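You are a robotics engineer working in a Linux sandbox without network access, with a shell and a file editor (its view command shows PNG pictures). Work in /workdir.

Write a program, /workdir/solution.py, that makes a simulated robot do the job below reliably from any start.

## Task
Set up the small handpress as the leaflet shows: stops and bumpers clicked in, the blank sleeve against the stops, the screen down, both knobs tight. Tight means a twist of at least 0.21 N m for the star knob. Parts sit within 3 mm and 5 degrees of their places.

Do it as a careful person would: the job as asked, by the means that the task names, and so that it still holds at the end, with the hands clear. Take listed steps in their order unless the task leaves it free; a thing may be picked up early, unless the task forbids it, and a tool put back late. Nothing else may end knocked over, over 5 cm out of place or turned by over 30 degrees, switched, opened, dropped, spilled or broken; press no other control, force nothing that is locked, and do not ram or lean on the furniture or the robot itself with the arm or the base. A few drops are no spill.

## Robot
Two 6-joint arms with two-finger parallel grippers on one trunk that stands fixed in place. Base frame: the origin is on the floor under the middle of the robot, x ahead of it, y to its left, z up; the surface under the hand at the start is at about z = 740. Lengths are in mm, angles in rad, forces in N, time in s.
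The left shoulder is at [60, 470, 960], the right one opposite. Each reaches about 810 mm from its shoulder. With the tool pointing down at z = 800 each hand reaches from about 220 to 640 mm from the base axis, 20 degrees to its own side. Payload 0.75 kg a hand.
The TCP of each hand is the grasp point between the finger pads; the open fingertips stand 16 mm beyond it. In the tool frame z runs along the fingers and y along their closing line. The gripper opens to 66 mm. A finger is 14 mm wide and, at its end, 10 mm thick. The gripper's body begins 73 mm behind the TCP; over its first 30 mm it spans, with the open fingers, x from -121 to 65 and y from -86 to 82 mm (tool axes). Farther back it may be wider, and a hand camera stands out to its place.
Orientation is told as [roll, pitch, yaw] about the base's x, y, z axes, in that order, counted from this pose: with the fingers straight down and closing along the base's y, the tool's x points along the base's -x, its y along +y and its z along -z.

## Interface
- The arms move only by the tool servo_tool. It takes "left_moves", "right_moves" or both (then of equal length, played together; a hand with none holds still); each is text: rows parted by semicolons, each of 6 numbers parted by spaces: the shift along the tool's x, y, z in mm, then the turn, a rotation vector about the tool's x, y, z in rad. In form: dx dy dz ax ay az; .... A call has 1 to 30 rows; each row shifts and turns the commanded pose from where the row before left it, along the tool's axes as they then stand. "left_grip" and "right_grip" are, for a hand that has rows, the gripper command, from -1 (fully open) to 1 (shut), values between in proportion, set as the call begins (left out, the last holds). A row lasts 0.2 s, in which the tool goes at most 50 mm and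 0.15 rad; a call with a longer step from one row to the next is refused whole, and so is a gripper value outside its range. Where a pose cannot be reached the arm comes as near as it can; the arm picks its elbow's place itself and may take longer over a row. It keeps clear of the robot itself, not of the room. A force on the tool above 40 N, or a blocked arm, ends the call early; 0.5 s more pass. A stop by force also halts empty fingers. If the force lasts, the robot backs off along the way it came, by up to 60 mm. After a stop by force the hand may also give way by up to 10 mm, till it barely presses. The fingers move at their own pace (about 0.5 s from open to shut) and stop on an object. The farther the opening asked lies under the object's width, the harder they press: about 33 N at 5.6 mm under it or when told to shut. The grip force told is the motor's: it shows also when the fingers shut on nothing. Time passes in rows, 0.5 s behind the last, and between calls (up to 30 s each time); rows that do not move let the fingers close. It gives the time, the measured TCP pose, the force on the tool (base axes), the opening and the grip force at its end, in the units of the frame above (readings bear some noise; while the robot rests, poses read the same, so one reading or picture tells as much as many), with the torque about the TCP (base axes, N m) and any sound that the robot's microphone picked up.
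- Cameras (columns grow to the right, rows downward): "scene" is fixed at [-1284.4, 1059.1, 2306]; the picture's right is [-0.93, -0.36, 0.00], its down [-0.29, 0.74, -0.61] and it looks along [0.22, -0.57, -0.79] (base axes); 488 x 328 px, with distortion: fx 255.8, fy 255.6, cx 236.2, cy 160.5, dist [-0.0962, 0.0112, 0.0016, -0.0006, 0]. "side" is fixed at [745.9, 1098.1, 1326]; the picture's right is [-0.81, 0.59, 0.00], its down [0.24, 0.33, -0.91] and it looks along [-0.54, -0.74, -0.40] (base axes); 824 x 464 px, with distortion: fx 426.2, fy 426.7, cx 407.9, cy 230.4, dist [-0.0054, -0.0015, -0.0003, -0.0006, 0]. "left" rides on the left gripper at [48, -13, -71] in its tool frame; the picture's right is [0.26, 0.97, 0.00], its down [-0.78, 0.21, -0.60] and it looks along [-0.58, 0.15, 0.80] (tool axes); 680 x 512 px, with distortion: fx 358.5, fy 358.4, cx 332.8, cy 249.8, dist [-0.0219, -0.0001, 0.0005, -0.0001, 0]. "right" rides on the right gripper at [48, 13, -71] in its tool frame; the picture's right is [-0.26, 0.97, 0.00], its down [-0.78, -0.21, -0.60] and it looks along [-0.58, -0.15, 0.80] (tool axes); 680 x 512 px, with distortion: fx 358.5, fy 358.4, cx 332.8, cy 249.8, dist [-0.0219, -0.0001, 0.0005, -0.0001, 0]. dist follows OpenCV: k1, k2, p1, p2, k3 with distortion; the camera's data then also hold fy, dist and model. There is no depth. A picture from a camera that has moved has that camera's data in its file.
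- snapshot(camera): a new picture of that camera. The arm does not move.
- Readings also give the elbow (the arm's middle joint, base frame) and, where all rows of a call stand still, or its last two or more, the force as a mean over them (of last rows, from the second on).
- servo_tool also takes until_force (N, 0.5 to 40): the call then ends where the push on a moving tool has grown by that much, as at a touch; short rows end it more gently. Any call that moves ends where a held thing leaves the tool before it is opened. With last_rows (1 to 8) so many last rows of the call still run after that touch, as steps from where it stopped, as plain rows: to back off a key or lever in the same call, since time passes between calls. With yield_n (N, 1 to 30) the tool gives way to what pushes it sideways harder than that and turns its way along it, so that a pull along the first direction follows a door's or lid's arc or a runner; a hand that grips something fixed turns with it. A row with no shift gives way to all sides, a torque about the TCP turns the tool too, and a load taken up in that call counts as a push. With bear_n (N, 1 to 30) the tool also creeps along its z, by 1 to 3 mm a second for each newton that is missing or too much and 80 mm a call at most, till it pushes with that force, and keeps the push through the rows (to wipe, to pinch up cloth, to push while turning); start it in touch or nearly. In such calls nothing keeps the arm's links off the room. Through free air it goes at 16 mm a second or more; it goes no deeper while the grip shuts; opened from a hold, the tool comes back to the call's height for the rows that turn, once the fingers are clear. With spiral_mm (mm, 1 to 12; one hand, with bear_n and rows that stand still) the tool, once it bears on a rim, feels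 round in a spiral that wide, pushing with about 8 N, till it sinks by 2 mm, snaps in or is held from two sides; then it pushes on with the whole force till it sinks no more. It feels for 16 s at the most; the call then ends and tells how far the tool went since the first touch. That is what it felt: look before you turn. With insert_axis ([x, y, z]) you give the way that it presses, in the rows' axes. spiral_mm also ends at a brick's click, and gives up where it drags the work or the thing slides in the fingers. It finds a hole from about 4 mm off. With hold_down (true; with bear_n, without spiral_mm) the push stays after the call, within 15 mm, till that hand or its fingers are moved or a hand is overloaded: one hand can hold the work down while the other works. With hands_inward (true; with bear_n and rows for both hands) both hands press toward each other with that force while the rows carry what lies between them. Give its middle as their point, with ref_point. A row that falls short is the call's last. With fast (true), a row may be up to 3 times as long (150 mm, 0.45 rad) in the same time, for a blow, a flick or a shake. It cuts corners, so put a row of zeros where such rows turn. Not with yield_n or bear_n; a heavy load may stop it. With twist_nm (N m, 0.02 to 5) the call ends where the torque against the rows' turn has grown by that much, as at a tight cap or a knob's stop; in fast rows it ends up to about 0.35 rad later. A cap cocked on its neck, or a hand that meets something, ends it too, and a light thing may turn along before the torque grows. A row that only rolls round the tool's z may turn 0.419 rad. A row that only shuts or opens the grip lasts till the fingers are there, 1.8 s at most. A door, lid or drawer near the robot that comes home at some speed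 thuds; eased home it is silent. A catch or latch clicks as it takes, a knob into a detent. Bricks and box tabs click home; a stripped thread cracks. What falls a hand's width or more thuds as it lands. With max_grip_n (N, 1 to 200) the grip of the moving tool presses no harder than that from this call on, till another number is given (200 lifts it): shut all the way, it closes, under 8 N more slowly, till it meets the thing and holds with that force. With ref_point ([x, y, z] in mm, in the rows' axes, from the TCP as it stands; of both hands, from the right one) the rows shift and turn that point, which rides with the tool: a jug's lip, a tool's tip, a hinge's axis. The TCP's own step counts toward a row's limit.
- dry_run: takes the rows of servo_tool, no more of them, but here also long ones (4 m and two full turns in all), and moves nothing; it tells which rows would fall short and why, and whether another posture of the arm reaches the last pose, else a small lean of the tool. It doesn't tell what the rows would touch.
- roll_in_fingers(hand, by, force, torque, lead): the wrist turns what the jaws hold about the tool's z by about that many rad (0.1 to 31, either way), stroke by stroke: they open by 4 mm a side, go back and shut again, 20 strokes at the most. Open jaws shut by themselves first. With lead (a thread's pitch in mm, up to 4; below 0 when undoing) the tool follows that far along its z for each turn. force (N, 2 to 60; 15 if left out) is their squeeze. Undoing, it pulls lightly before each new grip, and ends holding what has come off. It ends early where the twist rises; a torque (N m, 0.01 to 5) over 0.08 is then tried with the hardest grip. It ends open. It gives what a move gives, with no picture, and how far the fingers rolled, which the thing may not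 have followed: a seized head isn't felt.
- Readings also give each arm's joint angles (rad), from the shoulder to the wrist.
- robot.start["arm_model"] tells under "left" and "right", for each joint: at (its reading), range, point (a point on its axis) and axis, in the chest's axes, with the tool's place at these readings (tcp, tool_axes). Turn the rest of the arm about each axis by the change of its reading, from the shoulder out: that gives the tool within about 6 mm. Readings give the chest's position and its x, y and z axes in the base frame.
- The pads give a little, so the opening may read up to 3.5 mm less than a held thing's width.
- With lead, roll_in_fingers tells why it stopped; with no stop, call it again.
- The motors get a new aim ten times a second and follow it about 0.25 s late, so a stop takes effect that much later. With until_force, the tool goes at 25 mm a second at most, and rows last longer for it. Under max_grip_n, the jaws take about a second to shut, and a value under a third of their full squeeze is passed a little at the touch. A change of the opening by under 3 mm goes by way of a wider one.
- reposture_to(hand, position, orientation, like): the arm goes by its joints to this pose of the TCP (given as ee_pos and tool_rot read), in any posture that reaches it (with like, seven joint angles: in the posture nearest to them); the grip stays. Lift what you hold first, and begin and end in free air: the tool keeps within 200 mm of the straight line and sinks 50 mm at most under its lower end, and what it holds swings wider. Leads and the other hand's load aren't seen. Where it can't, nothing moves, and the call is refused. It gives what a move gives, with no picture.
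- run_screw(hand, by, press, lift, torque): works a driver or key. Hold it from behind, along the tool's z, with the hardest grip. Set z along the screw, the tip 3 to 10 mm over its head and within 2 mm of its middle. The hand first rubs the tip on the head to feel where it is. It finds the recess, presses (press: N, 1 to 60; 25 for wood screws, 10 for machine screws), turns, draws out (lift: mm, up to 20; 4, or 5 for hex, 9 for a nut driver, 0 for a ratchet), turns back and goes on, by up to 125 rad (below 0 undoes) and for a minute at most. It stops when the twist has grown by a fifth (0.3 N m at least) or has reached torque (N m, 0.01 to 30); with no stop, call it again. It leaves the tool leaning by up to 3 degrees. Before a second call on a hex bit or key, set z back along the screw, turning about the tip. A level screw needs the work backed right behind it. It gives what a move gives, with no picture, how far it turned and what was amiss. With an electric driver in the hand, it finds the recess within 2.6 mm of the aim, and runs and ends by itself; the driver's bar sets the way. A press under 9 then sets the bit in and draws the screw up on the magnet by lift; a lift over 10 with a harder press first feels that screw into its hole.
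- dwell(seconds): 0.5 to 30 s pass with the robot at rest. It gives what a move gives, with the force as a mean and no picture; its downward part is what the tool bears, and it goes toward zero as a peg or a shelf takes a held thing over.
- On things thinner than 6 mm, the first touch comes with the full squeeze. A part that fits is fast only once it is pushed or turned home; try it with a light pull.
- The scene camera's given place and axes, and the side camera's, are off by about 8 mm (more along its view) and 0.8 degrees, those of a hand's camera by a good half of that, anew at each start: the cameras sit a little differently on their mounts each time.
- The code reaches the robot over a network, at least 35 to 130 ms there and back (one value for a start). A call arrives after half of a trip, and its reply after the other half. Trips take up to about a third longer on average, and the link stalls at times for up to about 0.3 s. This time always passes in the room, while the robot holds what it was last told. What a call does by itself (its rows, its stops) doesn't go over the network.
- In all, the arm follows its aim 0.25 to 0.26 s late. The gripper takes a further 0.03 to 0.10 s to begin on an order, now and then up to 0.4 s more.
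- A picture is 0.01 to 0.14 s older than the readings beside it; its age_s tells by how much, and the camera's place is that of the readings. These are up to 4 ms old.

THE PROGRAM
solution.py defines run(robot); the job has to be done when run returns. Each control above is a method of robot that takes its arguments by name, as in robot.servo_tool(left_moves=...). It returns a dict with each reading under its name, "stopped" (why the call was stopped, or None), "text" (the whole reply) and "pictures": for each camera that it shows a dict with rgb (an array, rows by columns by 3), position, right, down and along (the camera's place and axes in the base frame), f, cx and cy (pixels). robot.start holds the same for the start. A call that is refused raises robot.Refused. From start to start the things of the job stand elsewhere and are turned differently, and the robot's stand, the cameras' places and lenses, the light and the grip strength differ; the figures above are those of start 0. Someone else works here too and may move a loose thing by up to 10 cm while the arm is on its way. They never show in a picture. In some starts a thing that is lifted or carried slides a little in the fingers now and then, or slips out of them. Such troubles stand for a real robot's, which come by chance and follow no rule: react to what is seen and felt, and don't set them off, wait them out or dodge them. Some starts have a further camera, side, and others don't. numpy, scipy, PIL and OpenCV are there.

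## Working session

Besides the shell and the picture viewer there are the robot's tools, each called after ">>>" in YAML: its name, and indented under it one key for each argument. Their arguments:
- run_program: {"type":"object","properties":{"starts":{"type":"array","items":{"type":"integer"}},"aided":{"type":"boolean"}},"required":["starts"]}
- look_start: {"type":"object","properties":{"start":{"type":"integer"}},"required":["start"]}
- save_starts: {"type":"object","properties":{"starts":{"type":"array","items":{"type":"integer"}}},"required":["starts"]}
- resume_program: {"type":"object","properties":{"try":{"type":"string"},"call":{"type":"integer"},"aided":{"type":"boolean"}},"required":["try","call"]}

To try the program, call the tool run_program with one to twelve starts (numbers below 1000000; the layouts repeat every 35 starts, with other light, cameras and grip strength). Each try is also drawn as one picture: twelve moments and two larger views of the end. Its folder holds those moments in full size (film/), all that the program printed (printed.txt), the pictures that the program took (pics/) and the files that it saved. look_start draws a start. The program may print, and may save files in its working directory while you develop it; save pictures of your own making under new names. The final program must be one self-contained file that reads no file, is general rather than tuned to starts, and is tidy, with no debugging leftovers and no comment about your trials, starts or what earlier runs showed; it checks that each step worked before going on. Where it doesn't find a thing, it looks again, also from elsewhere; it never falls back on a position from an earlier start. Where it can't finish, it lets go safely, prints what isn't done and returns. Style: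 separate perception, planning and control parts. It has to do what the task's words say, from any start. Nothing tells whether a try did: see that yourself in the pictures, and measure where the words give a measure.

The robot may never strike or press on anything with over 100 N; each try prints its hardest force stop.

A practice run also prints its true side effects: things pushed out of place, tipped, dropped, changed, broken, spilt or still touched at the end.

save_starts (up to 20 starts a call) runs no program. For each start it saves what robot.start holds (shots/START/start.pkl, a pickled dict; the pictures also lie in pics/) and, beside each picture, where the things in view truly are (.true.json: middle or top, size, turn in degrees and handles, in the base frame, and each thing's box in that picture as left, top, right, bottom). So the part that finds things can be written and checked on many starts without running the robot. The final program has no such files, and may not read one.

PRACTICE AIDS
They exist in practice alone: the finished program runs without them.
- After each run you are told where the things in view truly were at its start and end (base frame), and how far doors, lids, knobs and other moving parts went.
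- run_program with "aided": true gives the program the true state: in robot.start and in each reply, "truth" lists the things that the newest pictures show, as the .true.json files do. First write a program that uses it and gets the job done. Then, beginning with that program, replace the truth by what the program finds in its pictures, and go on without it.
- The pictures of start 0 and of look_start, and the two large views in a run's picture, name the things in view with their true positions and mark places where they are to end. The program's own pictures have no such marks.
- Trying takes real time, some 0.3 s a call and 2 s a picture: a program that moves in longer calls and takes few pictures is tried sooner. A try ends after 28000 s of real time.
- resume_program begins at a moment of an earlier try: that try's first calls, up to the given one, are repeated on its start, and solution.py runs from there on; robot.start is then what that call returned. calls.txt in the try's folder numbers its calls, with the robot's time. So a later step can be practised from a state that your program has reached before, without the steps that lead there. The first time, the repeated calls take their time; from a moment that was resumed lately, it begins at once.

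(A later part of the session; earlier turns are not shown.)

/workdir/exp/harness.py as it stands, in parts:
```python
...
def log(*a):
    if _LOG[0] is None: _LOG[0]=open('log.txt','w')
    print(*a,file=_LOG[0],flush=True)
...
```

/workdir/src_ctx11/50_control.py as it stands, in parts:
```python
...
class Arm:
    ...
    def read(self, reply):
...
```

```bash
cd /workdir; awk '/^CHECKPOINT s8/{p=1} /^CHECKPOINT s9/{p=0} p' runs/055_start50/log.txt | grep -v "drag" | sed 's/  */ /g; s/\[ /[/g; s/ \]/]/g' | cut -c1-135 | head -150
```

```text
CHECKPOINT s8 479 709.7
leg jaw [501.92 -310.82 749.99] 12.5 staged t 710
 reach jaw right tilt 20 66.0 [-3.12 1.31 -0. 0. 0. -2.43] 0.12 0.12
SETBACK Failure('the jaw is not where it was') t 717 482 
 recognise bed 0.64 [-0.05 0.84 -2.11 0.22 -0.14 0.2]
 bed [-1.2 0.51 1.35 0.07 0.1 -0.24] 0.80
 recognise jaw 0.11 [-0.34 1.12 0.24 -0. 0. -0.23]
 search jaw 0.70 [518. -307. 750.] t12 y-108 0.21 [553. -303. 751.] t0 y-3
 miss jaw [-102.74 -339.07 -44.12 -9.96 -9.12 -106.87]
leg jaw [517.76 -307.12 750.01] 11.4 staged t 744
 reach jaw right tilt 15 49.3 [-1.39 -0.03 0.19 0.07 0.14 -0.98] 0.70 0.70
 inhand [-0.35 -0.58 -0.35 -0.53 -1.22 0.61] 0.60 open 35.8
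leg jaw [516.49 -307.09 777.58] 5.9 held staged t 771
 inhand [0.11 -0.22 -0.03 -0.47 0.23 -0.48] 0.65 open 35.8
 bed [-0.57 -0.09 -0.04 -0.08 -0.09 0.14] 0.64
 set [1.47 -0.2 0.55 0.11 -0.35 -0.54]
leg jaw [381.26 -83.37 794.48] 3.1 t 784
 reach jaw left tilt 55 66.0 [1.57 -5.27 0.32 -0.21 -0.09 0.36] 0.70 0.69
 inhand [-0.1 0.12 -0.08 -0.03 5.84 -0.23] 0.59 open 40.7
leg jaw [380.41 -85.27 811.3] 1.7 held t 802
 inhand [-1.74 0.16 -0.09 0.05 -6.07 0.18] 0.65 open 40.7
 bed [0.25 -0.82 -0.28 0.01 0. -0.36] 0.52
 tap 0 1 [0. 4.5] [-0.32 4.67] [1.17 3.06 2.62] [2.43 2.1 2.51]
 tap 1 2 [-1.75 -0.25] [-1.04 -0.38] [-0.5 -1.31 2.66] [1.33 -2.72 2.6]
 tap 2 2 [-2.75 -0.25] [-2.05 0.47] [-3.05 0.3 2.76]
 tap 3 1 [-2.75 -1.] [-2.78 -0.08] [-3.59 -1.05 2.82] [-3.5 -2.14 2.93]
 tap 4 4 [0. 0.5] [-0.2 1.31] [-0.57 1.37 2.71] [-0.59 1.51 2.6]
 tap 5 4 [-2. -1.25] [-1.26 -2.01] [-2.14 -1.77 2.88] [-2.42 -1.35 2.68]
 tap 6 1 [0.25 0.] [0.73 0.82] [0.29 -0.03 2.72] [0.28 -0.02 2.61]
SETBACK Failure('the jaw does not go in') t 862 567 
 recognise bed 0.67 [1.33 0.23 -0.85 0.28 -0.2 0.5]
 bed [-0.78 0.57 1.34 0.06 0.13 -0.28] 0.80
 put back [382.49 -84.38 810.94]
 bed [-0.03 0.01 -0.21 -0.07 0.11 0.] 0.83
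 recognise jaw 0.38 [-0.79 -0.03 -0.72 -0. 0.02 -0.02]
 search jaw 0.71 [383. -84. 795.] t0 y-90 0.33 [425. -91. 803.] t180 y-89
 miss jaw [-236.74 -115.36 0.06 0.23 -0.15 -89.88]
leg jaw [382.83 -84.28 794.95] 3.2 t 914
 reach jaw left tilt 55 66.0 [1.04 -2.61 0.14 0.02 -0.05 0.35] 0.75 0.71
 inhand [0.12 -0.01 0.05 0.02 6.28 0.19] 0.68 open 40.8
leg jaw [383.75 -83.81 817.98] 1.7 held t 950
 inhand [-2.01 -0.01 0.84 -0.04 -6.22 0.02] 0.62 open 40.8
 bed [1.02 -0.33 0.14 0.03 -0.26 -0.33] 0.45
 tap 0 1 [0. 4.5] [-0.85 4.58] [-0.34 3.91 2.17]
 tap 1 1 [-1.25 -0.25] [-1.58 0.42] [-1.77 0.47 2.09] [-1.43 0.17 1.92]
 tap 2 0 [-0.25 -0.25] [-1.13 -0.09] [-0.91 -0.84 2.21] [-0.8 -0.9 2.14]
 tap 3 1 [-2.75 -0.75] [-2.77 -1.26] [-2.44 -2.28 2.08] [-2.31 -2.46 2.13]
 tap 4 1 [0.25 0.25] [0.46 0.21] [-0.1 -0.53 2.06] [0.03 -0.65 2.04]
 tap 5 3 [-3. 0.25] [-3.38 0.04] [-2.58 -1.5 2.15] [-2.5 -1.75 2.3]
 tap 6 1 [-0.5 1.25] [-0.3 2.52] [-0.02 2.86 2.07] [-0.05 2.74 2.13]
SETBACK Failure('the jaw does not go in') t 1001 642 
 recognise bed 0.66 [-0.44 -0.32 -1.09 0.22 -0.09 0.56]
 bed [-0.72 0.58 0.96 -0.08 0.17 -0.23] 0.86
leg jaw [324.8 475.57 988.95] 1.8 held t 1017
 inhand [-0.02 -0.07 0.02 -0.05 -0.15 0.06] 0.66 open 40.8
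 bed [1.27 -0.6 -0.04 0.07 -0.18 -0.22] 0.61
 tap 0 0 [0. 4.5] [1.93 4.35] [3.63 3.03 2.02] [4.99 1.92 1.8]
 tap 1 4 [-1.25 -0.25] [-0.96 0.16] [-0.68 0.15 2.28] [-0.27 -0.16 2.35]
 tap 2 3 [-2.25 -0.5] [-3.13 -0.11] [-3.09 -0.11 2.2] [-2.62 -0.59 2.31]
 tap 3 0 [-1.25 -1.] [-2.13 -0.61] [-1.1 -0.82 2.19] [-0.34 -1.47 2.09]
 tap 4 1 [-1.75 1.] [-1.29 1.36] [-0.16 1.24 2.21] [0.43 0.59 2.2]
 tap 5 2 [-2.5 0.75] [-3.34 0.11] [-2.54 -0.81 2.37] [-1.25 -1.8 2.29]
 tap 6 1 [-2.25 1.] [-0.49 -0.42] [-0.76 -0.58 1.9] [-0.78 -0.46 1.86]
SETBACK Failure('the jaw does not go in') t 1071 686 
 recognise bed 0.65 [-0.71 0.61 -0.58 0.06 -0.03 0.25]
 bed [-0.57 0.16 0.57 0.06 0.1 -0.04] 0.84
 put back [383.97 -80.34 811.33]
 bed [0.32 -0.03 -0.21 0.01 0.04 -0.01] 0.84
 recognise jaw 0.20 [-1.04 0.23 -0.55 0. -0. 0.13]
 search jaw 0.44 [523. -17. 783.] t180 y117 0.35 [399. -18. 782.] t180 y106
 search jaw 0.48 [765. -133. 751.] t180 y1 0.29 [604. 54. 818.] t180 y-39
SETBACK Failure('the jaw is not to be found') t 1169 746 
 recognise bed 0.70 [0.18 -0.09 -0.36 0.06 -0.1 0.04]
 bed [-0.31 0.12 0.35 0.13 0.11 -0.01] 0.83
 bed [0.26 0.13 -0.05 -0.09 0.08 -0.01] 0.85
 recognise jaw 0.22 [1.55 3.1 -7.19 -1.14 -7.12 -3.57]
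 search jaw 0.42 [524. -17. 783.] t175 y-165 0.38 [399. -18. 782.] t180 y97
 search jaw 0.55 [385. -72. 784.] t31 y-89 0.40 [764. -133. 751.] t180 y-169
 miss jaw [-234.54 -102.87 -10.35 -23.12 -24.67 -87.07]
leg jaw [385.19 -71.58 784.12] 6.6 staged t 1271
 reach jaw right tilt 20 66.0 [-0.09 0.03 0.11 -0.01 0.01 0.11] 0.43 0.35
 inhand [-1.78 -0.24 -5. -0.21 16.07 -0.13] 0.63 open 40.9
leg jaw [383.29 -70.83 810.18] inf held t 1314
 put back [384.57 -65.25 806.26]
 bed [-0.23 -0.35 -0.11 -0.07 -0.02 -0.03] 0.85
 recognise jaw 0.29 [-3.66 -0.82 3. -6.53 0.71 -0.25]
 search jaw 0.46 [524. -16. 782.] t180 y128 0.39 [399. -17. 781.] t180 y108
 search jaw 0.69 [384. -71. 787.] t44 y-89 0.32 [764. -138. 750.] t180 y2
leg jaw [383.89 -71.07 787.03] 6.5 staged t 1382
 reach jaw right tilt 35 66.0 [0.4 1.34 0.08 -0.27 0.02 0.03] 0.78 0.70
 inhand [-0.49 -0.6 -0.41 0.15 1.54 -0.04] 0.80 open 40.7
leg jaw [382.32 -74.33 810.12] 5.5 held staged t 1430
 inhand [0.04 -0.09 -0.04 -0.02 -1.01 0.1] 0.80 open 40.7
 bed [1.52 0.47 0.53 0.03 -0.18 0.22] 0.35
 set [-0.78 -0.53 2.66 -0.45 -0.09 -0.19]
leg jaw [494.79 -82.92 794.05] 3.3 t 1441
 reach jaw left tilt 60 66.0 [-1.1 -6.28 0.34 -0.22 -0.06 -0.09] 0.65 0.57
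 inhand [-3.99 0.02 -0.15 -0.02 -5.42 0.74] 0.68 open 40.5
leg jaw [490.67 -87.18 811.74] 2.3 held t 1462
 inhand [0.11 -0.12 0.08 -0.11 0.16 0.18] 0.75 open 40.5
 bed [1.22 -0.88 0.61 0.02 -0.18 -0.11] 0.56
 tap 0 1 [0. 4.5] [-0.11 4.99] [0.47 3.64 3.32] [0.97 3.51 3.45]
 tap 1 3 [-2.25 -0.25] [-0.8 0.76] [-0.62 0.78 3.65]
 tap 2 2 [-2.75 -0.5] [-4.34 -0.53] [-5.87 -0.65 4.16] [-5.86 -0.65 4.18]
 tap 3 1 [-2.25 -0.5] [-2.65 -0.76] [-2.79 -0.56 3.79] [-2.53 -0.66 3.75]
 tap 4 1 [-0.75 -0.75] [-0.98 -0.03] [-1.32 -0.5 3.91] [-1.35 -0.47 3.87]
 tap 5 0 [-2.75 0.75] [-2.33 1.3] [-2.19 1.39 3.6] [-2.04 0.95 3.72]
 tap 6 2 [0.25 -0.5] [0.16 0.1] [-1.34 -0.32 3.84] [-1.4 -0.17 3.87]
SETBACK Failure('the jaw does not go in') t 1513 926 
 recognise bed 0.64 [-1.29 0.72 -0.84 -0.02 -0.04 0.16]
 bed [-0.04 0.18 0.77 0.11 0.1 -0.03] 0.84
 put back [493.99 -83.69 810.72]
 bed [0.11 -0.14 0.06 -0.18 -0. 0.05] 0.82
 recognise jaw 0.36 [-3.47 1.27 0.49 6.05 5.97 2.99]
 search jaw 0.76 [493. -83. 795.] t0 y-90 0.36 [451. -98. 795.] t180 y49
 miss jaw [-126.61 -114.56 0.42 0.14 -0. -89.95]
leg jaw [492.96 -83.06 795.1] 3.2 t 1565
 reach jaw left tilt 55 66.0 [1.04 -2.2 0.07 0.07 -0.06 0.33] 0.76 0.69
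 inhand [-1.11 -0.06 -0.58 -0.06 1.34 -0.28] 0.71 open 40.7
leg jaw [493.69 -82.55 814.3] 1.9 held t 1601
 inhand [0.06 -0. 0.05 0.02 -0.05 0.17] 0.74 open 40.7
 bed [1.08 -1.25 -0.21 0.05 -0.1 0.09] 0.57
 tap 0 4 [0. 4.5] [-0.08 4.34] [-0.61 3.99 2.67] [-0.82 4.14 2.64]
 tap 1 1 [-1.75 -0.25] [-2.02 0.4] [-3.1 -0.17 2.52] [-3.44 0.16 2.49]
 tap 2 2 [-0.75 -0.5] [-0.79 -0.32] [-0.11 -1.37 2.5] [0.47 -1.65 2.56]
 tap 3 2 [-2.25 -1.25] [-1.59 -0.44] [-1.11 -2.38 2.58] [-0.31 -3.53 2.57]
 tap 4 1 [0. 0.5] [0.07 1.13] [-0.86 2.43 -8.15]
 found jaw left 4 [-0.86 2.43 -8.15] 2.57 [0.92 0.15 -0.36]
 jaw left 1.8659071563255338 [1.09 0.94 1.87 0.05 0.85 -0.71]
 bed [-0.91 1.33 0.61 -0.02 -0.02 0.22] 0.71
 recognise jaw 0.76 [-1.33 0.76 -1.04 -0.06 -0.88 0.3]
 miss jaw [0.97 -0.17 0.19 0.02 -0.01 -1.81]
 miss jaw [0.97 -0.17 0.19 0.02 -0.01 -1.81]
```

```bash
cd /workdir; sed -n 90,200p exp/lab.py | head -5; tail -25 exp/lab.py; ls runs/055_start50 | tr '\n' ' ' | cut -c1-3000
```

```text
        return r
    return f
Scene.refit=_drawn(Scene.refit)

def _numbered(look):
    def f(rig,arm):
        v=look(rig,arm); v.name='%03d_%s'%(getattr(rig.robot,'n',0),arm.name)
        import os; os.makedirs('st',exist_ok=True); w=copy.copy(v); w.rgb=None
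        if _J[0] is not None: dump((w,_J[0].scene,[(a.held,a.grasp,a.style) for a in rig.arms]),'st/%s.pkl'%v.name)
        return v
    return f
_J=[None]
Rig.look=_numbered(Rig.look)
def state(run,name):
    v,scene,held=undump('/workdir/runs/%s/st/%s.pkl'%(run,name)); import glob,os
    key=lambda f:int(os.path.basename(f).split('_')[0])
    a=sorted(glob.glob('/workdir/runs/%s/st/*.pkl'%run),key=key); b=[f for f in sorted(glob.glob('/workdir/runs/%s/pics/*.png'%run),key=key) if key(f)>0 and f.endswith(('left.png','right.png'))]
    k=[os.path.basename(f)[:-4] for f in a].index(name)
    v.rgb=cv2.imread(b[k-len(a)])[:,:,::-1].copy()
    return v,scene,held
def _drawn2(f0):
    def f(s,thing,views,*a,**k):
        r=f0(s,thing,views,*a,**k); _N[0]+=1; overlay(s,views[0],'o%03d_find_%s.jpg'%(_N[0],thing.kind.name)); return r
    return f
Scene.recognise=_drawn2(Scene.recognise); Scene.seek=_drawn2(Scene.seek)
calls.txt film film.png log.txt o001_bed.jpg o002_find_bed.jpg o003_bed.jpg o004_platen.jpg o005_platen.jpg o006_bed.jpg o007_bed.jpg o008_find_platen.jpg o009_stop.jpg o010_stop.jpg o011_find_bed.jpg o012_bed.jpg o013_find_stop.jpg o014_stop.jpg o015_stop.jpg o016_bed.jpg o017_bed.jpg o018_find_stop.jpg o019_stop.jpg o020_stop.jpg o021_bed.jpg o022_bed.jpg o023_find_stop.jpg o024_stop.jpg o025_stop.jpg o026_bed.jpg o027_bed.jpg o028_find_stop.jpg o029_bumper.jpg o030_bumper.jpg o031_bed.jpg o032_bed.jpg o033_find_bumper.jpg o034_find_bumper.jpg o035_bumper.jpg o036_bumper.jpg o037_find_bed.jpg o038_bed.jpg o039_find_bumper.jpg o040_find_bumper.jpg o041_bumper.jpg o042_bumper.jpg o043_bed.jpg o044_bed.jpg o045_find_bumper.jpg o046_bumper.jpg o047_bumper.jpg o048_bed.jpg o049_bed.jpg o050_find_bumper.jpg o051_sleeve.jpg o052_sleeve.jpg o053_find_bed.jpg o054_bed.jpg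 o055_find_sleeve.jpg o056_find_sleeve.jpg o057_sleeve.jpg o058_sleeve.jpg o059_bed.jpg o060_bed.jpg o061_find_sleeve.jpg o062_bed.jpg o063_find_sleeve.jpg o064_screen.jpg o065_screen.jpg o066_bed.jpg o067_bed.jpg o068_screen.jpg o069_bed.jpg o070_screen.jpg o071_bed.jpg o072_find_screen.jpg o073_jaw.jpg o074_find_bed.jpg o075_bed.jpg o076_find_jaw.jpg o077_find_jaw.jpg o078_jaw.jpg o079_jaw.jpg o080_bed.jpg o081_jaw.jpg o082_jaw.jpg o083_bed.jpg o084_find_bed.jpg o085_bed.jpg o086_bed.jpg o087_find_jaw.jpg o088_find_jaw.jpg o089_jaw.jpg o090_jaw.jpg o091_bed.jpg o092_find_bed.jpg o093_bed.jpg o094_bed.jpg o095_find_bed.jpg o096_bed.jpg o097_bed.jpg o098_find_jaw.jpg o099_find_jaw.jpg o100_find_jaw.jpg o101_find_bed.jpg o102_bed.jpg o103_bed.jpg o104_find_jaw.jpg o105_find_jaw.jpg o106_find_jaw.jpg o107_jaw.jpg o108_jaw.jpg o109_bed.jpg o110_find_jaw.jpg o111_find_jaw.jpg o112_find_jaw.jpg o113_jaw.jpg o114_jaw.jpg o115_bed.jpg o116_jaw.jpg o117_jaw.jpg o118_bed.jpg o119_find_bed.jpg o120_bed.jpg o121_bed.jpg o122_find_jaw.jpg o123_find_jaw.jpg o124_jaw.jpg o125_jaw.jpg o126_bed.jpg o127_bed.jpg o128_find_jaw.jpg o129_find_jaw.jpg o130_find_jaw.jpg o131_tray.jpg o132_tray.jpg o133_find_bed.jpg o134_bed.jpg o135_find_jaw.jpg o136_tray.jpg o137_tray.jpg o138_find_bed.jpg o139_bed.jpg o140_find_jaw.jpg o141_tray.jpg o142_tray.jpg o143_find_bed.jpg o144_bed.jpg o145_find_jaw.jpg o146_tray.jpg o147_tray.jpg o148_find_bed.jpg o149_bed.jpg o150_find_jaw.jpg o151_tray.jpg o152_tray.jpg o153_find_bed.jpg o154_bed.jpg o155_find_jaw.jpg o156_tray.jpg o157_tray.jpg o158_find_bed.jpg o159_bed.jpg o160_find_jaw.jpg o161_tray.jpg o162_tray.jpg o163_find_bed.jpg o164_bed.jpg o165_find_jaw.jpg o166_tray.jpg o167_tray.jpg o168_find_bed.jpg o169_bed.jpg o170_find_jaw.jpg o171_tray.jpg o172_tray.jpg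 o173_find_bed.jpg o174_bed.jpg o175_find_jaw.jpg o176_tray.jpg o177_tray.jpg o178_find_bed.jpg o179_bed.jpg o180_find_jaw.jpg o181_tray.jpg o182_tray.jpg o183_find_bed.jpg o184_bed.jpg o185_find_jaw.jpg o186_tray.jpg o187_tray.jpg pics printed.txt s0.pkl s1.pkl s2.pkl s3.pkl s4.pkl s5.pkl s6.pkl s7.pkl s8.pkl s
```

```bash
cd /workdir; cat > jl.sh <<'EOF'
# jaw insertions: per seek: arm, tilt, bed score, taps, surface, found
for d in "$@"; do echo "== $d"; awk '/^CHECKPOINT s8/{p=1} /^CHECKPOINT s10/{p=0} p' $d/log.txt | sed 's/  */ /g; s/\[ /[/g; s/ \]/]/g' | awk '/reach jaw/{r=$3" "$5} /^ bed/{b=$0} /^ tap 0/{b0=b; z=$0} /found jaw/{print r,"|",$0,"|",b0} /jaw does not go in/{print r,"| FAIL",z,"|",b0}' | cut -c1-170; done
EOF
bash jl.sh runs/055_* runs/053_*
```

```text
== runs/055_start37
left 25 |  found jaw left 1 [-0.95 0.91 -5.02] 1.07 [0.67 0.15 -0.73] |  bed [1.11 0.68 -0.84 -0.03 -0.02 -0.36] 0.60
== runs/055_start44
left 45 |  found jaw left 1 [-1.28 0.28 -6.03] 1.94 [0.89 0.11 -0.45] |  bed [0.06 -0.13 1.07 -0.05 0.19 -0.05] 0.55
right 55 |  found jaw right 1 [-0.05 -0.63 -3.05] 1.32 [0.93 -0.12 -0.35] |  bed [1.28 -0.79 0.13 -0.1 -0.14 0.05] 0.62
== runs/055_start47
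right 15 |  found jaw right 0 [1.17 -0.59 -7.47] 0.00 [-0.56 0.1 -0.82] |  bed [-2.27 0.26 -0.48 0.11 -0.04 -0.12] 0.66
right 5 |  found jaw right 1 [-0.22 -0.68 -4.09] 0.06 [-0.07 -0.51 -0.86] |  bed [-0.06 -0.53 0.28 0.2 0.1 0.52] 0.39
== runs/055_start50
left 55 | FAIL  tap 0 1 [0. 4.5] [-0.32 4.67] [1.17 3.06 2.62] [2.43 2.1 2.51] |  bed [0.25 -0.82 -0.28 0.01 0. -0.36] 0.52
left 55 | FAIL  tap 0 1 [0. 4.5] [-0.85 4.58] [-0.34 3.91 2.17] |  bed [1.02 -0.33 0.14 0.03 -0.26 -0.33] 0.45
left 55 | FAIL  tap 0 0 [0. 4.5] [1.93 4.35] [3.63 3.03 2.02] [4.99 1.92 1.8] |  bed [1.27 -0.6 -0.04 0.07 -0.18 -0.22] 0.61
left 60 | FAIL  tap 0 1 [0. 4.5] [-0.11 4.99] [0.47 3.64 3.32] [0.97 3.51 3.45] |  bed [1.22 -0.88 0.61 0.02 -0.18 -0.11] 0.56
left 55 |  found jaw left 4 [-0.86 2.43 -8.15] 2.57 [0.92 0.15 -0.36] |  bed [1.08 -1.25 -0.21 0.05 -0.1 0.09] 0.57
== runs/055_start53
right -5 |  found jaw right 1 [-0.29 -1.76 -5.29] -1.02 [0.37 -0.14 -0.92] |  bed [-0.46 1.45 -0.15 -0.09 0.2 -0.12] 0.70
right 10 | FAIL  tap 0 2 [0.25 4.5] [-0.19 3.57] [-0.06 4.84 -0.79] [0.07 5.94 -0.96] |  bed [-0.3 -0.62 0.43 0.12 0.09 -0.07] 0.52
right 10 | FAIL  tap 0 1 [0.25 4.5] [0.08 4.25] [-0.33 4.51 -0.72] [-0.3 4.61 -0.71] |  bed [0.12 -1.11 0.83 -0.13 0.24 -0.09] 0.38
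right 10 | FAIL  tap 0 1 [0.25 4.5] [1.87 5.1] [0.68 4.32 -0.67] [0.45 3.85 -0.55] |  bed [0.44 -0.85 1.12 -0.11 0.21 -0.08] 0.37
right 10 | FAIL  tap 0 1 [0.25 4.5] [0.1 5.05] [-0.66 4.25 -1.34] [-0.73 4.34 -1.43] |  bed [0.11 -1.51 -0.03 -0.12 0.14 -0.83] 0.30
right 10 |  found jaw right 1 [-0.39 0.15 -7.39] -0.83 [0.56 -0.16 -0.81] |  bed [-1.02 -0.23 0.14 -0.15 0.07 -0.15] 0.52
== runs/055_start57
left 45 |  found jaw left 2 [-0.45 1.77 -5.39] 0.67 [0.88 0.13 -0.47] |  bed [0.29 2.45 1.06 0.03 -0.07 -0.35] 0.34
right 45 |  found jaw right 1 [-0.17 -2.67 -5.38] 1.83 [0.14 0.86 -0.48] |  bed [-0.5 0.75 -0.75 -0.09 0.07 0.26] 0.40
== runs/055_start62
left 30 |  found jaw left 2 [-0.12 0.87 -4.51] 0.78 [0.75 0.12 -0.65] |  bed [-0.21 0.26 -0.2 -0. 0. -0.06] 0.63
right 45 |  found jaw right 1 [-1.01 -0.17 -3.59] 0.82 [0.9 -0.1 -0.42] |  bed [0.66 1.27 -0. 0.03 0.02 0.01] 0.56
== runs/055_start69
left 25 | FAIL  tap 0 1 [0. 4.5] [-0.51 3.44] [-0.06 2.9 0.47] [1.24 1.9 0.21] |  bed [-0.14 0.82 0.27 -0.01 0.01 -0.05] 0.46
left 25 |  found jaw left 2 [1.45 1.4 -8.5] 0.22 [0.7 0.12 -0.71] |  bed [0.69 0.18 -0.47 0.15 -0.13 -0.2] 0.53
right 45 |  found jaw right 1 [-1.49 -0.59 -5.4] 0.10 [0.88 -0.1 -0.47] |  bed [1.52 -0.34 -0.1 0. -0.03 -0.03] 0.54
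== runs/053_start70
left 15 |  found jaw left 1 [-0.24 0.5 -6.27] 0.64 [0.58 0.09 -0.81] |  bed [1.71 -1.28 -0.75 0. -0.06 -0.35] 0.58
right 40 | FAIL  tap 0 1 [-0.25 4.5] [-0.49 3.] [-1.24 3.49 -0.7] [-1.04 3.56 -0.7] |  bed [0.8 -0.84 0.84 -0.09 -0.11 0.61] 0.63
right 40 |  found jaw right 2 [2.82 -0.48 -7.19] -1.29 [0.78 -0.08 -0.62] |  bed [0.21 0.02 0.67 0.05 -0.07 0.41] 0.66
== runs/053_start71
left 45 |  found jaw left 0 [-0.88 0.24 -6.95] 0.00 [0.88 0.1 -0.47] |  bed [-0.33 -0.15 -0.63 -0. -0.07 -0.01] 0.39
left 45 |  found jaw left 1 [-0.75 0.3 -4.1] 1.50 [0.89 0.1 -0.45] |  bed [-1.02 -0.49 -0.86 -0.05 -0. 0.01] 0.43
right 40 |  found jaw right 0 [-1.38 -1.59 -12.55] 0.00 [0.05 0.83 -0.55] |  bed [-0.45 0.9 0.69 0. -0.02 0.04] 0.59
== runs/053_start77
left 45 |  found jaw left 2 [0.58 3.2 -5.61] -0.95 [0.83 0.12 -0.54] |  bed [0.01 1.17 0.1 -0. 0.01 0.42] 0.38
right 30 |  found jaw right 1 [-0.64 -0.39 -7.38] -0.80 [0.76 -0.06 -0.65] |  bed [-0.03 0.02 0.25 -0.01 -0.02 0.32] 0.59
== runs/053_start81
left 35 |  found jaw left 1 [0.76 0.61 -3.33] 1.06 [0.77 0.09 -0.64] |  bed [-0.54 0.11 -0.1 -0.01 0.01 -0.14] 0.64
right 45 |  found jaw right 1 [-0.34 -0.4 -5.68] 0.65 [0.89 -0.05 -0.45] |  bed [0.12 -0.36 -0.28 -0.03 -0.02 0.42] 0.69
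== runs/053_start82
== runs/053_start86
left 35 |  found jaw left 1 [-0.27 1. -6.56] 1.65 [0.77 0.11 -0.63] |  bed [-0.66 -0.86 0.32 0. -0.01 -0.16] 0.50
right 50 | FAIL  tap 0 1 [-0.25 4.5] [1.11 4.54] [1.73 5.49 0.91] [1.56 5.91 1.03] |  bed [-1.03 0.6 0.84 -0.09 -0.07 -0.41] 0.38
right 50 |  found jaw right 3 [0.53 -0.77 -5.43] -0.44 [0.93 -0.06 -0.36] |  bed [1.23 1.89 -0.32 0.06 -0.05 0.01] 0.51
== runs/053_start88
right -5 |  found jaw right 2 [-1.64 -0.4 -6.3] 0.69 [0.42 -0.14 -0.9] |  bed [0.58 2.19 0.1 -0.11 0.06 0.61] 0.49
right -30 |  found jaw right 1 [-2.03 -0.43 -4.54] 0.42 [0.02 0.14 -0.99] |  bed [0.18 0.74 -0.11 -0.04 0.05 -0.04] 0.59
== runs/053_start93
left 20 |  found jaw left 1 [-0.58 0.28 -3.36] 1.00 [0.69 0.13 -0.71] |  bed [-2.36 0.45 -0.05 -0.01 0.02 0.09] 0.65
left 35 |  found jaw left 1 [-0.63 0.75 -4.2] 0.85 [0.83 0.12 -0.55] |  bed [-0.47 -0.69 -0.03 0.08 0.02 0.11] 0.53
== runs/053_start99
left 25 |  found jaw left 1 [0.19 1.19 -4.84] 0.66 [0.68 0.16 -0.71] |  bed [0.32 -0.84 -0.1 -0.01 0.02 -0.14] 0.58
left 45 | FAIL  tap 0 1 [0. 4.5] [0.5 4.2] [0.78 4.07 1.12] |  bed [0.84 -1.4 0.07 0.09 -0.02 0.43] 0.47
left 45 |  found jaw left 2 [2.03 0.96 -5.82] 0.62 [0.88 0.18 -0.44] |  bed [1.2 -0.48 0.73 0.02 -0.09 -0.17] 0.44
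```

```bash
cd /workdir; R=runs/055_start50; python3 mont.py v/a.png 2 0.75 $R/o083_bed.jpg $R/o091_bed.jpg $R/o118_bed.jpg $R/o126_bed.jpg; head -3 $R/log.txt | cut -c1-200; cat src/30_view.py | sed -n 1,186p
```

```text
  search bed 0.84 [521. -48. 768.] t0 y-0
cal 832 0.17 [521.65 -47.31 768.33] -0.021091086613058675
  search screen 0.91 [472. 355. 757.] t0 y12
# ----------------------------------------------------------------------------
# Perception: pictures and edges
# ----------------------------------------------------------------------------

BORDER = np.array(list(itertools.product((0, 340, 680), (0, 256, 512))), float)     # pixels round a hand's picture


def sample(image, pixels):
    """Interpolated values of an image at an array of pixel positions."""
    flat = pixels.reshape(-1, pixels.shape[-2], 2).astype(np.float32)
    values = cv2.remap(image, flat, None, cv2.INTER_LINEAR, borderMode=cv2.BORDER_REPLICATE)
    return values.reshape(pixels.shape[:-1] + image.shape[2:]).astype(np.float32)


def colour_step(difference, mean):
    """Size of a change of colour, relative to the brightness at which it happens."""
    grey = difference.mean(-1)
    tint = difference - grey[..., None]
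    return np.sqrt(grey ** 2 + (tint ** 2).sum(-1)) / (mean.mean(-1) + 25)


class View:
    """A picture of a hand camera, with the pose from which it was taken."""

    def __init__(self, eye, picture, q, opening):
        self.eye, self.q, self.opening = eye, q, opening
        self.rgb = np.ascontiguousarray(picture["rgb"][:, :, :3])
        self.K = np.array([[picture["f"], 0, picture["cx"] - 0.5],
                           [0, picture.get("fy", picture["f"]), picture["cy"] - 0.5], [0, 0, 1]])
        self.dist = np.asarray(picture.get("dist", np.zeros(5)), float)
        self.pose = eye.tool(q) @ eye.mount
        self.mask = None

    @property
    def origin(self):
        return self.pose[:3, 3]

    @property
    def tool(self):
        return self.pose @ inverse(self.eye.mount)

    def pixels(self, local):
        """Pixels of points given in the camera's frame."""
        depth = np.maximum(local[..., 2], 1.0)
        x, y = local[..., 0] / depth, local[..., 1] / depth
        k1, k2, p1, p2, _ = self.dist
        r2 = np.minimum(x * x + y * y, 3.0)
        radial = 1 + r2 * (k1 + k2 * r2)
        u = x * radial + 2 * p1 * x * y + p2 * (r2 + 2 * x * x)
        v = y * radial + p1 * (r2 + 2 * y * y) + 2 * p2 * x * y
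        return np.stack([self.K[0, 0] * u + self.K[0, 2], self.K[1, 1] * v + self.K[1, 2]], -1)

    def project(self, points):
        return self.pixels((points - self.origin) @ self.pose[:3, :3])

    def slopes(self, points):
        """Change of each point's pixel with its place (n x 2 x 3)."""
        ahead, behind = self.project(points + 0.05 * np.array([np.eye(3), -np.eye(3)])[:, :, None])
        return np.moveaxis(ahead - behind, 0, -1) * 10

    def rays(self, pixels):
        flat = cv2.undistortPoints(np.asarray(pixels, float).reshape(-1, 1, 2), self.K, self.dist)[:, 0]
        return unit(np.c_[flat, np.ones(len(flat))] @ self.pose[:3, :3].T)

    def on_plane(self, pixels, z):
        rays = self.rays(pixels)
        return self.origin + rays * ((z - self.origin[2]) / np.minimum(rays[:, 2:], -1e-3))

    def free(self):
        """The pixels that the fingers leave free."""
        if self.mask is None:
            self.mask = np.full(self.rgb.shape[:2], 255, np.uint8)
            to_camera = inverse(self.eye.mount)
            for side, solid in itertools.product((1, -1), FINGER):
                corners = carry(to_camera, (solid.corners + Y * self.opening / 2) * [1, side, 1])
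                cuts = [a + (b - a) * (a[2] - 8) / (a[2] - b[2])
                        for a in corners[corners[:, 2] > 8] for b in corners[corners[:, 2] <= 8]]
                hull = cv2.convexHull(self.pixels(np.array([*corners[corners[:, 2] > 8], *cuts])).astype(np.int32))
                cv2.fillConvexPoly(self.mask, hull, 0)
            self.mask = cv2.erode(self.mask, np.ones((5, 5), np.uint8), borderValue=0,
                                  borderType=cv2.BORDER_CONSTANT)
        return self.mask

    def beside(self, things):
        """The pixels that the fingers and some things leave free."""
        mask = self.free().copy()
        for thing in things:
            corners = carry(inverse(self.pose) @ thing.pose, thing.shape.corners())
            if corners[:, 2].min() > 20:
                cv2.fillConvexPoly(mask, cv2.convexHull(self.pixels(corners).astype(np.int32)), 0)
        return mask

    def shows(self, points):
        pixels = np.round(self.project(points)).astype(int)
        height, width = self.rgb.shape[:2]
        u, v = np.clip(pixels[..., 0], 0, width - 1), np.clip(pixels[..., 1], 0, height - 1)
        return (self.free()[v, u] > 0) & ((points - self.origin) @ self.pose[:3, 2] > 20)


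class Edges:
    """The edge points of a posed shape that one view shows."""

    def __init__(self, view, shape, T, others=()):
        eye = carry(inverse(T), view.origin)
        points = carry(T, shape.edges[:, 0])
        index = np.flatnonzero(shape.facing(eye) & view.shows(points))
        for other, S in [(shape, T), *others] if len(index) else []:
            back = inverse(S)
            local, eye = carry(back, points), carry(back, view.origin)
            for solid in other.in_the_way(local, eye):
                index = index[~solid.hides(local[index], eye, -0.2 if other is shape else 0.0)]
        self.view, self.index, self.points = view, index, points[index]
        self.pixels = view.project(self.points)
        slopes = view.slopes(self.points)
        self.along = unit(np.einsum("nij,nj->ni", slopes, shape.edges[index, 1] @ T[:3, :3].T))
        self.across = self.along[:, ::-1] * [1, -1]
        self.slopes = np.einsum("ni,nij->nj", self.across, slopes)

    def contrast(self, reach):
        """Offsets across the edges, and how strong an edge the picture has at each."""
        offsets = np.arange(-reach - 2, reach + 3.0)
        line = self.pixels[:, None] + self.across[:, None] * offsets[:, None]
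        left, middle, right = (sample(self.view.rgb, line + k * self.along[:, None]) for k in (-1.5, 0, 1.5))
        mean = (left + middle + right) / 3
        across = colour_step(mean[:, 2:] - mean[:, :-2], mean[:, 1:-1])
        along = colour_step(right - left, mean)[:, 1:-1] / 1.5
        return offsets[1:-1], np.maximum(across - 0.7 * along, 0)

    def search(self, reach):
        """Per point: how many pixels away the likeliest edge lies, and its weight."""
        if not len(self.index):
            return np.zeros(0), np.zeros(0)
        offsets, strength = self.contrast(reach)
        before, at, after = strength[:, :-2], strength[:, 1:-1], strength[:, 2:]
        merit = np.sqrt(at) * (at >= before) * (at >= after) * np.exp(-0.7 * (offsets[1:-1] / reach) ** 2)
        n, k = np.arange(len(merit)), merit.argmax(1)
        a, b, c = before[n, k], at[n, k], after[n, k]
        found = offsets[k + 1] + np.clip(0.5 * (a - c) / np.minimum(a - 2 * b + c, -1e-6), -0.5, 0.5)
        return found, np.clip((b - 0.02) / 0.08, 0, 1) * (merit[n, k] > 0)

    def support(self):
        """Per point, from 0 to 1: does the picture have an edge right there?"""
        found, weight = self.search(2)
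        return weight * np.exp(-0.5 * (found / 0.9) ** 2)

    def rows(self, about):
        """Change of each offset with a twist of the shape about a point."""
        return np.c_[self.slopes, np.cross(self.points - about, self.slopes)]


def robust_solve(rows, found, weight, scale, stiffness, pull):
    """The step x that best meets rows @ x = found and stays near pull, with few false edges heeded."""
    step = np.zeros(rows.shape[1])
    for width in (3 * scale, 1.5 * scale, scale, scale):
        w = weight / (1 + ((rows @ step - found) / width) ** 2) ** 2 / max(1.0, scale) ** 2
        step = np.linalg.solve(rows.T @ (rows * w[:, None]) + stiffness, rows.T @ (w * found) + stiffness @ pull)
    return step


def fit_shape(shape, T, views, slack, others=(), reaches=(6, 4, 2, 2), pinned=(0, 0, 0)):
    """Move a shape onto its edges; slack is how far it may shift and turn per axis, but not along pinned."""
    start, stiffness = T, np.diag(1 / np.asarray(slack, float) ** 2)
    stiffness[:3, :3] += 50 * np.outer(pinned, pinned)
    for reach in reaches:
        seen = [Edges(view, shape, T, others) for view in views]
        found, weight = np.concatenate([edges.search(reach) for edges in seen], 1)
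        rows = np.concatenate([edges.rows(T[:3, 3]) for edges in seen])
        T = nudged(T, robust_solve(rows, found, weight, 0.4 * reach, stiffness, twist_between(T, start)))
    return T


def agreement(shape, T, views, others=()):
    """The share of a shape's edges that the views confirm, and how many points tell so."""
    support = np.concatenate([Edges(view, shape, T, others).support() for view in views])
    return support.sum() / (len(support) + 8), len(support)


def confirmation(shape, T, views, others=()):
    """Like the agreement, but low also where only the edges that run one way are confirmed."""
    seen = [Edges(view, shape, T, others) for view in views]
    support = np.concatenate([edges.support() for edges in seen])
    tangents = np.concatenate([shape.edges[edges.index, 1] for edges in seen])
    shares = [(support[along].sum() + 2) / (along.sum() + 4) for along in np.abs(tangents[:, :2].T) > 0.7]
    return min(support.sum() / (len(support) + 8), 1.5 * min(shares))
```

View /workdir/v/a.png

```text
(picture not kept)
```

```bash
cd /workdir; awk '/^CHECKPOINT s9/{p=1} /^CHECKPOINT s10/{p=0} p' runs/055_start53/log.txt | grep -v "drag" | sed 's/  */ /g; s/\[ /[/g; s/ \]/]/g' | cut -c1-135 | head -44; cat > ov.py <<'EOF'
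"""ov.py RUN pattern: overlay numbers of the bed refits that precede 'tap 0' lines; prints the outcome"""
import sys,glob,re
run=sys.argv[1]; L=open(f'runs/{run}/log.txt').read().split('\n')
beds=sorted(glob.glob(f'runs/{run}/o???_bed.jpg')); k=-1; cur=None
for l in L:
    if l.startswith('  bed '): k+=1
    if l.startswith('  tap 0'): cur=beds[k]
    if cur and ('found' in l or 'SETBACK' in l): print(cur,l[:70]); cur=None
EOF
python3 ov.py 055_start53; python3 ov.py 055_start37;  python3 ov.py 055_start69 | grep -i "jaw"
```

```text
CHECKPOINT s9 641 972.3
leg jaw [565.74 -250.43 758.4] 1.2 t 972
 reach jaw right tilt 10 66.0 [0.15 0.35 -0.18 -0.01 0.06 -0.27] 0.69 0.68
 inhand [-1.08 0.03 -0.52 -0.31 0.12 -0.68] 0.56 open 41.0
leg jaw [566.2 -249.56 784.75] 0.5 held t 988
 inhand [0. 0.1 0.12 -0.31 0.14 -0.17] 0.58 open 41.0
 bed [-0.3 -0.62 0.43 0.12 0.09 -0.07] 0.52
 tap 0 2 [0.25 4.5] [-0.19 3.57] [-0.06 4.84 -0.79] [0.07 5.94 -0.96]
 tap 1 1 [0.25 0.] [0.39 0.37] [0.37 2.09 -0.89] [0.86 2.97 -1.08]
 tap 2 2 [0.25 -0.75] [0.16 -0.7] [0.05 1.24 -0.97] [0.38 2.14 -0.76]
 tap 3 2 [1.5 -0.25] [1.49 -0.03] [0.93 0.81 -0.78] [1.05 1.14 -0.86]
 tap 4 1 [-1. -0.25] [-0.39 -0.02] [-1.25 0.72 -0.79] [-1.31 0.71 -0.87]
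 tap 5 1 [0.75 -1.5] [0.89 -2.9] [-0.18 -1.76 -0.79] [0.06 -0.59 -0.88]
 tap 6 1 [1.5 -1.25] [2.57 -0.87] [1.74 0.58 -0.81] [2.36 1.67 -0.71]
SETBACK Failure('the jaw does not go in') t 1042 688 
 recognise bed 0.74 [0.07 -0.32 0.38 0.11 -0.41 -0.02]
 bed [1. 0.19 -0.46 0.14 -0.19 0.15] 0.75
leg jaw [329.34 -461.75 983.93] 0.5 held t 1058
 inhand [-0.08 -0.03 0.05 -0.2 -0.25 0.03] 0.60 open 41.0
 bed [0.12 -1.11 0.83 -0.13 0.24 -0.09] 0.38
 tap 0 1 [0.25 4.5] [0.08 4.25] [-0.33 4.51 -0.72] [-0.3 4.61 -0.71]
 tap 1 1 [0.25 0.] [0.85 0.27] [0.8 0.17 -0.84]
 tap 2 1 [-0.25 -0.25] [0.02 -0.93] [-1.35 -0.66 -0.8] [-1.35 -0.59 -0.77]
 tap 3 1 [-0.25 0.75] [0.55 0.42] [-1.01 -0.56 -0.58] [-1.4 -0.75 -0.55]
 tap 4 3 [-0.5 1.] [-0.45 0.58] [-2.08 -0.09 -0.82] [-1.97 0.05 -0.91]
 tap 5 1 [1.5 -1.] [2.03 -1.42] [1.14 -1.63 -0.91] [1.21 -1.51 -0.88]
 tap 6 1 [1.75 0.25] [2. 0.5] [0.97 1.28 -0.86] [1.25 2.01 -0.95]
SETBACK Failure('the jaw does not go in') t 1111 729 
 recognise bed 0.73 [-1.07 -0.4 0.24 -0.01 -0.35 -0.19]
 bed [1.13 0.35 -0.7 0.12 -0.18 0.18] 0.77
 put back [567.02 -255.6 784.39]
 recognise jaw 0.65 [1.11 0.16 -6.8 -0.02 0.01 -1.28]
 miss jaw [-232.5 276.33 -34. 7.97 5.73 127.58]
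leg jaw [568.2 -249.24 759.15] 1.2 t 1153
 reach jaw right tilt 10 66.0 [0.25 0.84 -0.28 -0.01 0.04 -0.71] 0.73 0.61
 inhand [-0.57 -0.06 -0.3 -0.46 0.3 0.1] 0.57 open 41.2
leg jaw [570.62 -247.71 789.51] 0.5 held t 1165
 inhand [-0.03 0.01 0.02 -0.27 -0.3 -0.1] 0.61 open 41.2
 bed [0.44 -0.85 1.12 -0.11 0.21 -0.08] 0.37
 tap 0 1 [0.25 4.5] [1.87 5.1] [0.68 4.32 -0.67] [0.45 3.85 -0.55]
 tap 1 1 [0.25 0.] [-0.14 0.99] [-0.74 0.64 -0.7] [-1.2 -0.36 -0.79]
 tap 2 1 [0.5 -0.5] [0.49 -0.16] [0.09 -1.14 -0.73] [-0.54 -2.03 -0.78]
 tap 3 1 [1.25 0.] [0.72 -0.26] [0.29 -1.23 -0.83] [-0.79 -2.44 -0.71]
 tap 4 2 [1.5 0.75] [1.94 0.57] [0.96 -0.49 -0.92] [0.84 -0.73 -0.98]
runs/055_start53/o021_bed.jpg   found stop right 1 [-0.08  0.61 -5.99] -1.96 [ 0.31  0.29 -0.91]
runs/055_start53/o026_bed.jpg   found stop right 1 [ 0.02  0.46 -4.92] -1.05 [ 0.59  0.34 -0.73]
runs/055_start53/o039_bed.jpg   found stop right 1 [-0.75 -0.04 -4.64] 0.05 [ 0.82  0.27 -0.51]
runs/055_start53/o044_bed.jpg   found bumper right 1 [-0.93  0.66 -2.12] 0.92 [ 0.65  0.42 -0.63]
runs/055_start53/o052_bed.jpg SETBACK Failure('the bumper does not go in') t 609 413 
runs/055_start53/o055_bed.jpg   found bumper left 1 [ 0.23 -0.1  -5.1 ] -0.09 [ 0.83 -0.12 -0.54]
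runs/055_start53/o091_bed.jpg   found jaw right 1 [-0.29 -1.76 -5.29] -1.02 [ 0.37 -0.14 -0.92]
runs/055_start53/o096_bed.jpg SETBACK Failure('the jaw does not go in') t 1042 688 
runs/055_start53/o099_bed.jpg SETBACK Failure('the jaw does not go in') t 1111 729 
runs/055_start53/o105_bed.jpg SETBACK Failure('the jaw does not go in') t 1218 794 
runs/055_start53/o108_bed.jpg SETBACK Failure('the jaw does not go in') t 1292 837 
runs/055_start53/o115_bed.jpg   found jaw right 1 [-0.39  0.15 -7.39] -0.83 [ 0.56 -0.16 -0.81]
runs/055_start53/o120_bed.jpg   found knob right 0 [-0.69  0.39 -3.11] 0.00 [ 0.24  0.25 -0.94]
runs/055_start53/o129_bed.jpg   found knob right 1 [ 0.11  1.15 -3.81] -2.74 [ 0.14  0.51 -0.85]
runs/055_start53/o146_bed.jpg   found squeegee left 1 [-2.89  0.28 -7.26] -0.27 [ 0.75  0.1  -0.65]
runs/055_start53/o156_bed.jpg   found squeegee left 1 [-3.07 -0.77 -6.59] 1.87 [ 0.5   0.08 -0.86]
runs/055_start37/o011_bed.jpg   found stop left 1 [ 0.96 -0.83 -5.22] -0.79 [ 0.48 -0.12 -0.87]
runs/055_start37/o016_bed.jpg   found stop left 2 [ 0.26  0.36 -2.95] 0.39 [ 0.52  0.3  -0.8 ]
runs/055_start37/o021_bed.jpg   found stop right 1 [ 0.34  0.65 -4.11] -0.25 [-0.2   0.74 -0.65]
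runs/055_start37/o026_bed.jpg   found bumper right 2 [ 0.5   0.6  -4.33] -0.13 [ 0.44  0.66 -0.61]
runs/055_start37/o039_bed.jpg SETBACK Failure('the bumper does not go in') t 592 385 
runs/055_start37/o046_bed.jpg   found bumper left 1 [ 0.82 -0.83 -2.78] 0.76 [ 0.4  -0.05 -0.91]
runs/055_start37/o084_bed.jpg   found jaw left 1 [-0.95  0.91 -5.02] 1.07 [ 0.67  0.15 -0.73]
runs/055_start69/o061_bed.jpg SETBACK Failure('the jaw does not go in') t 712 441 
runs/055_start69/o064_bed.jpg   found jaw left 2 [ 1.45  1.4  -8.5 ] 0.22 [ 0.7   0.12 -0.71]
runs/055_start69/o088_bed.jpg   found jaw right 1 [-1.49 -0.59 -5.4 ] 0.10 [ 0.88 -0.1  -0.47]
```

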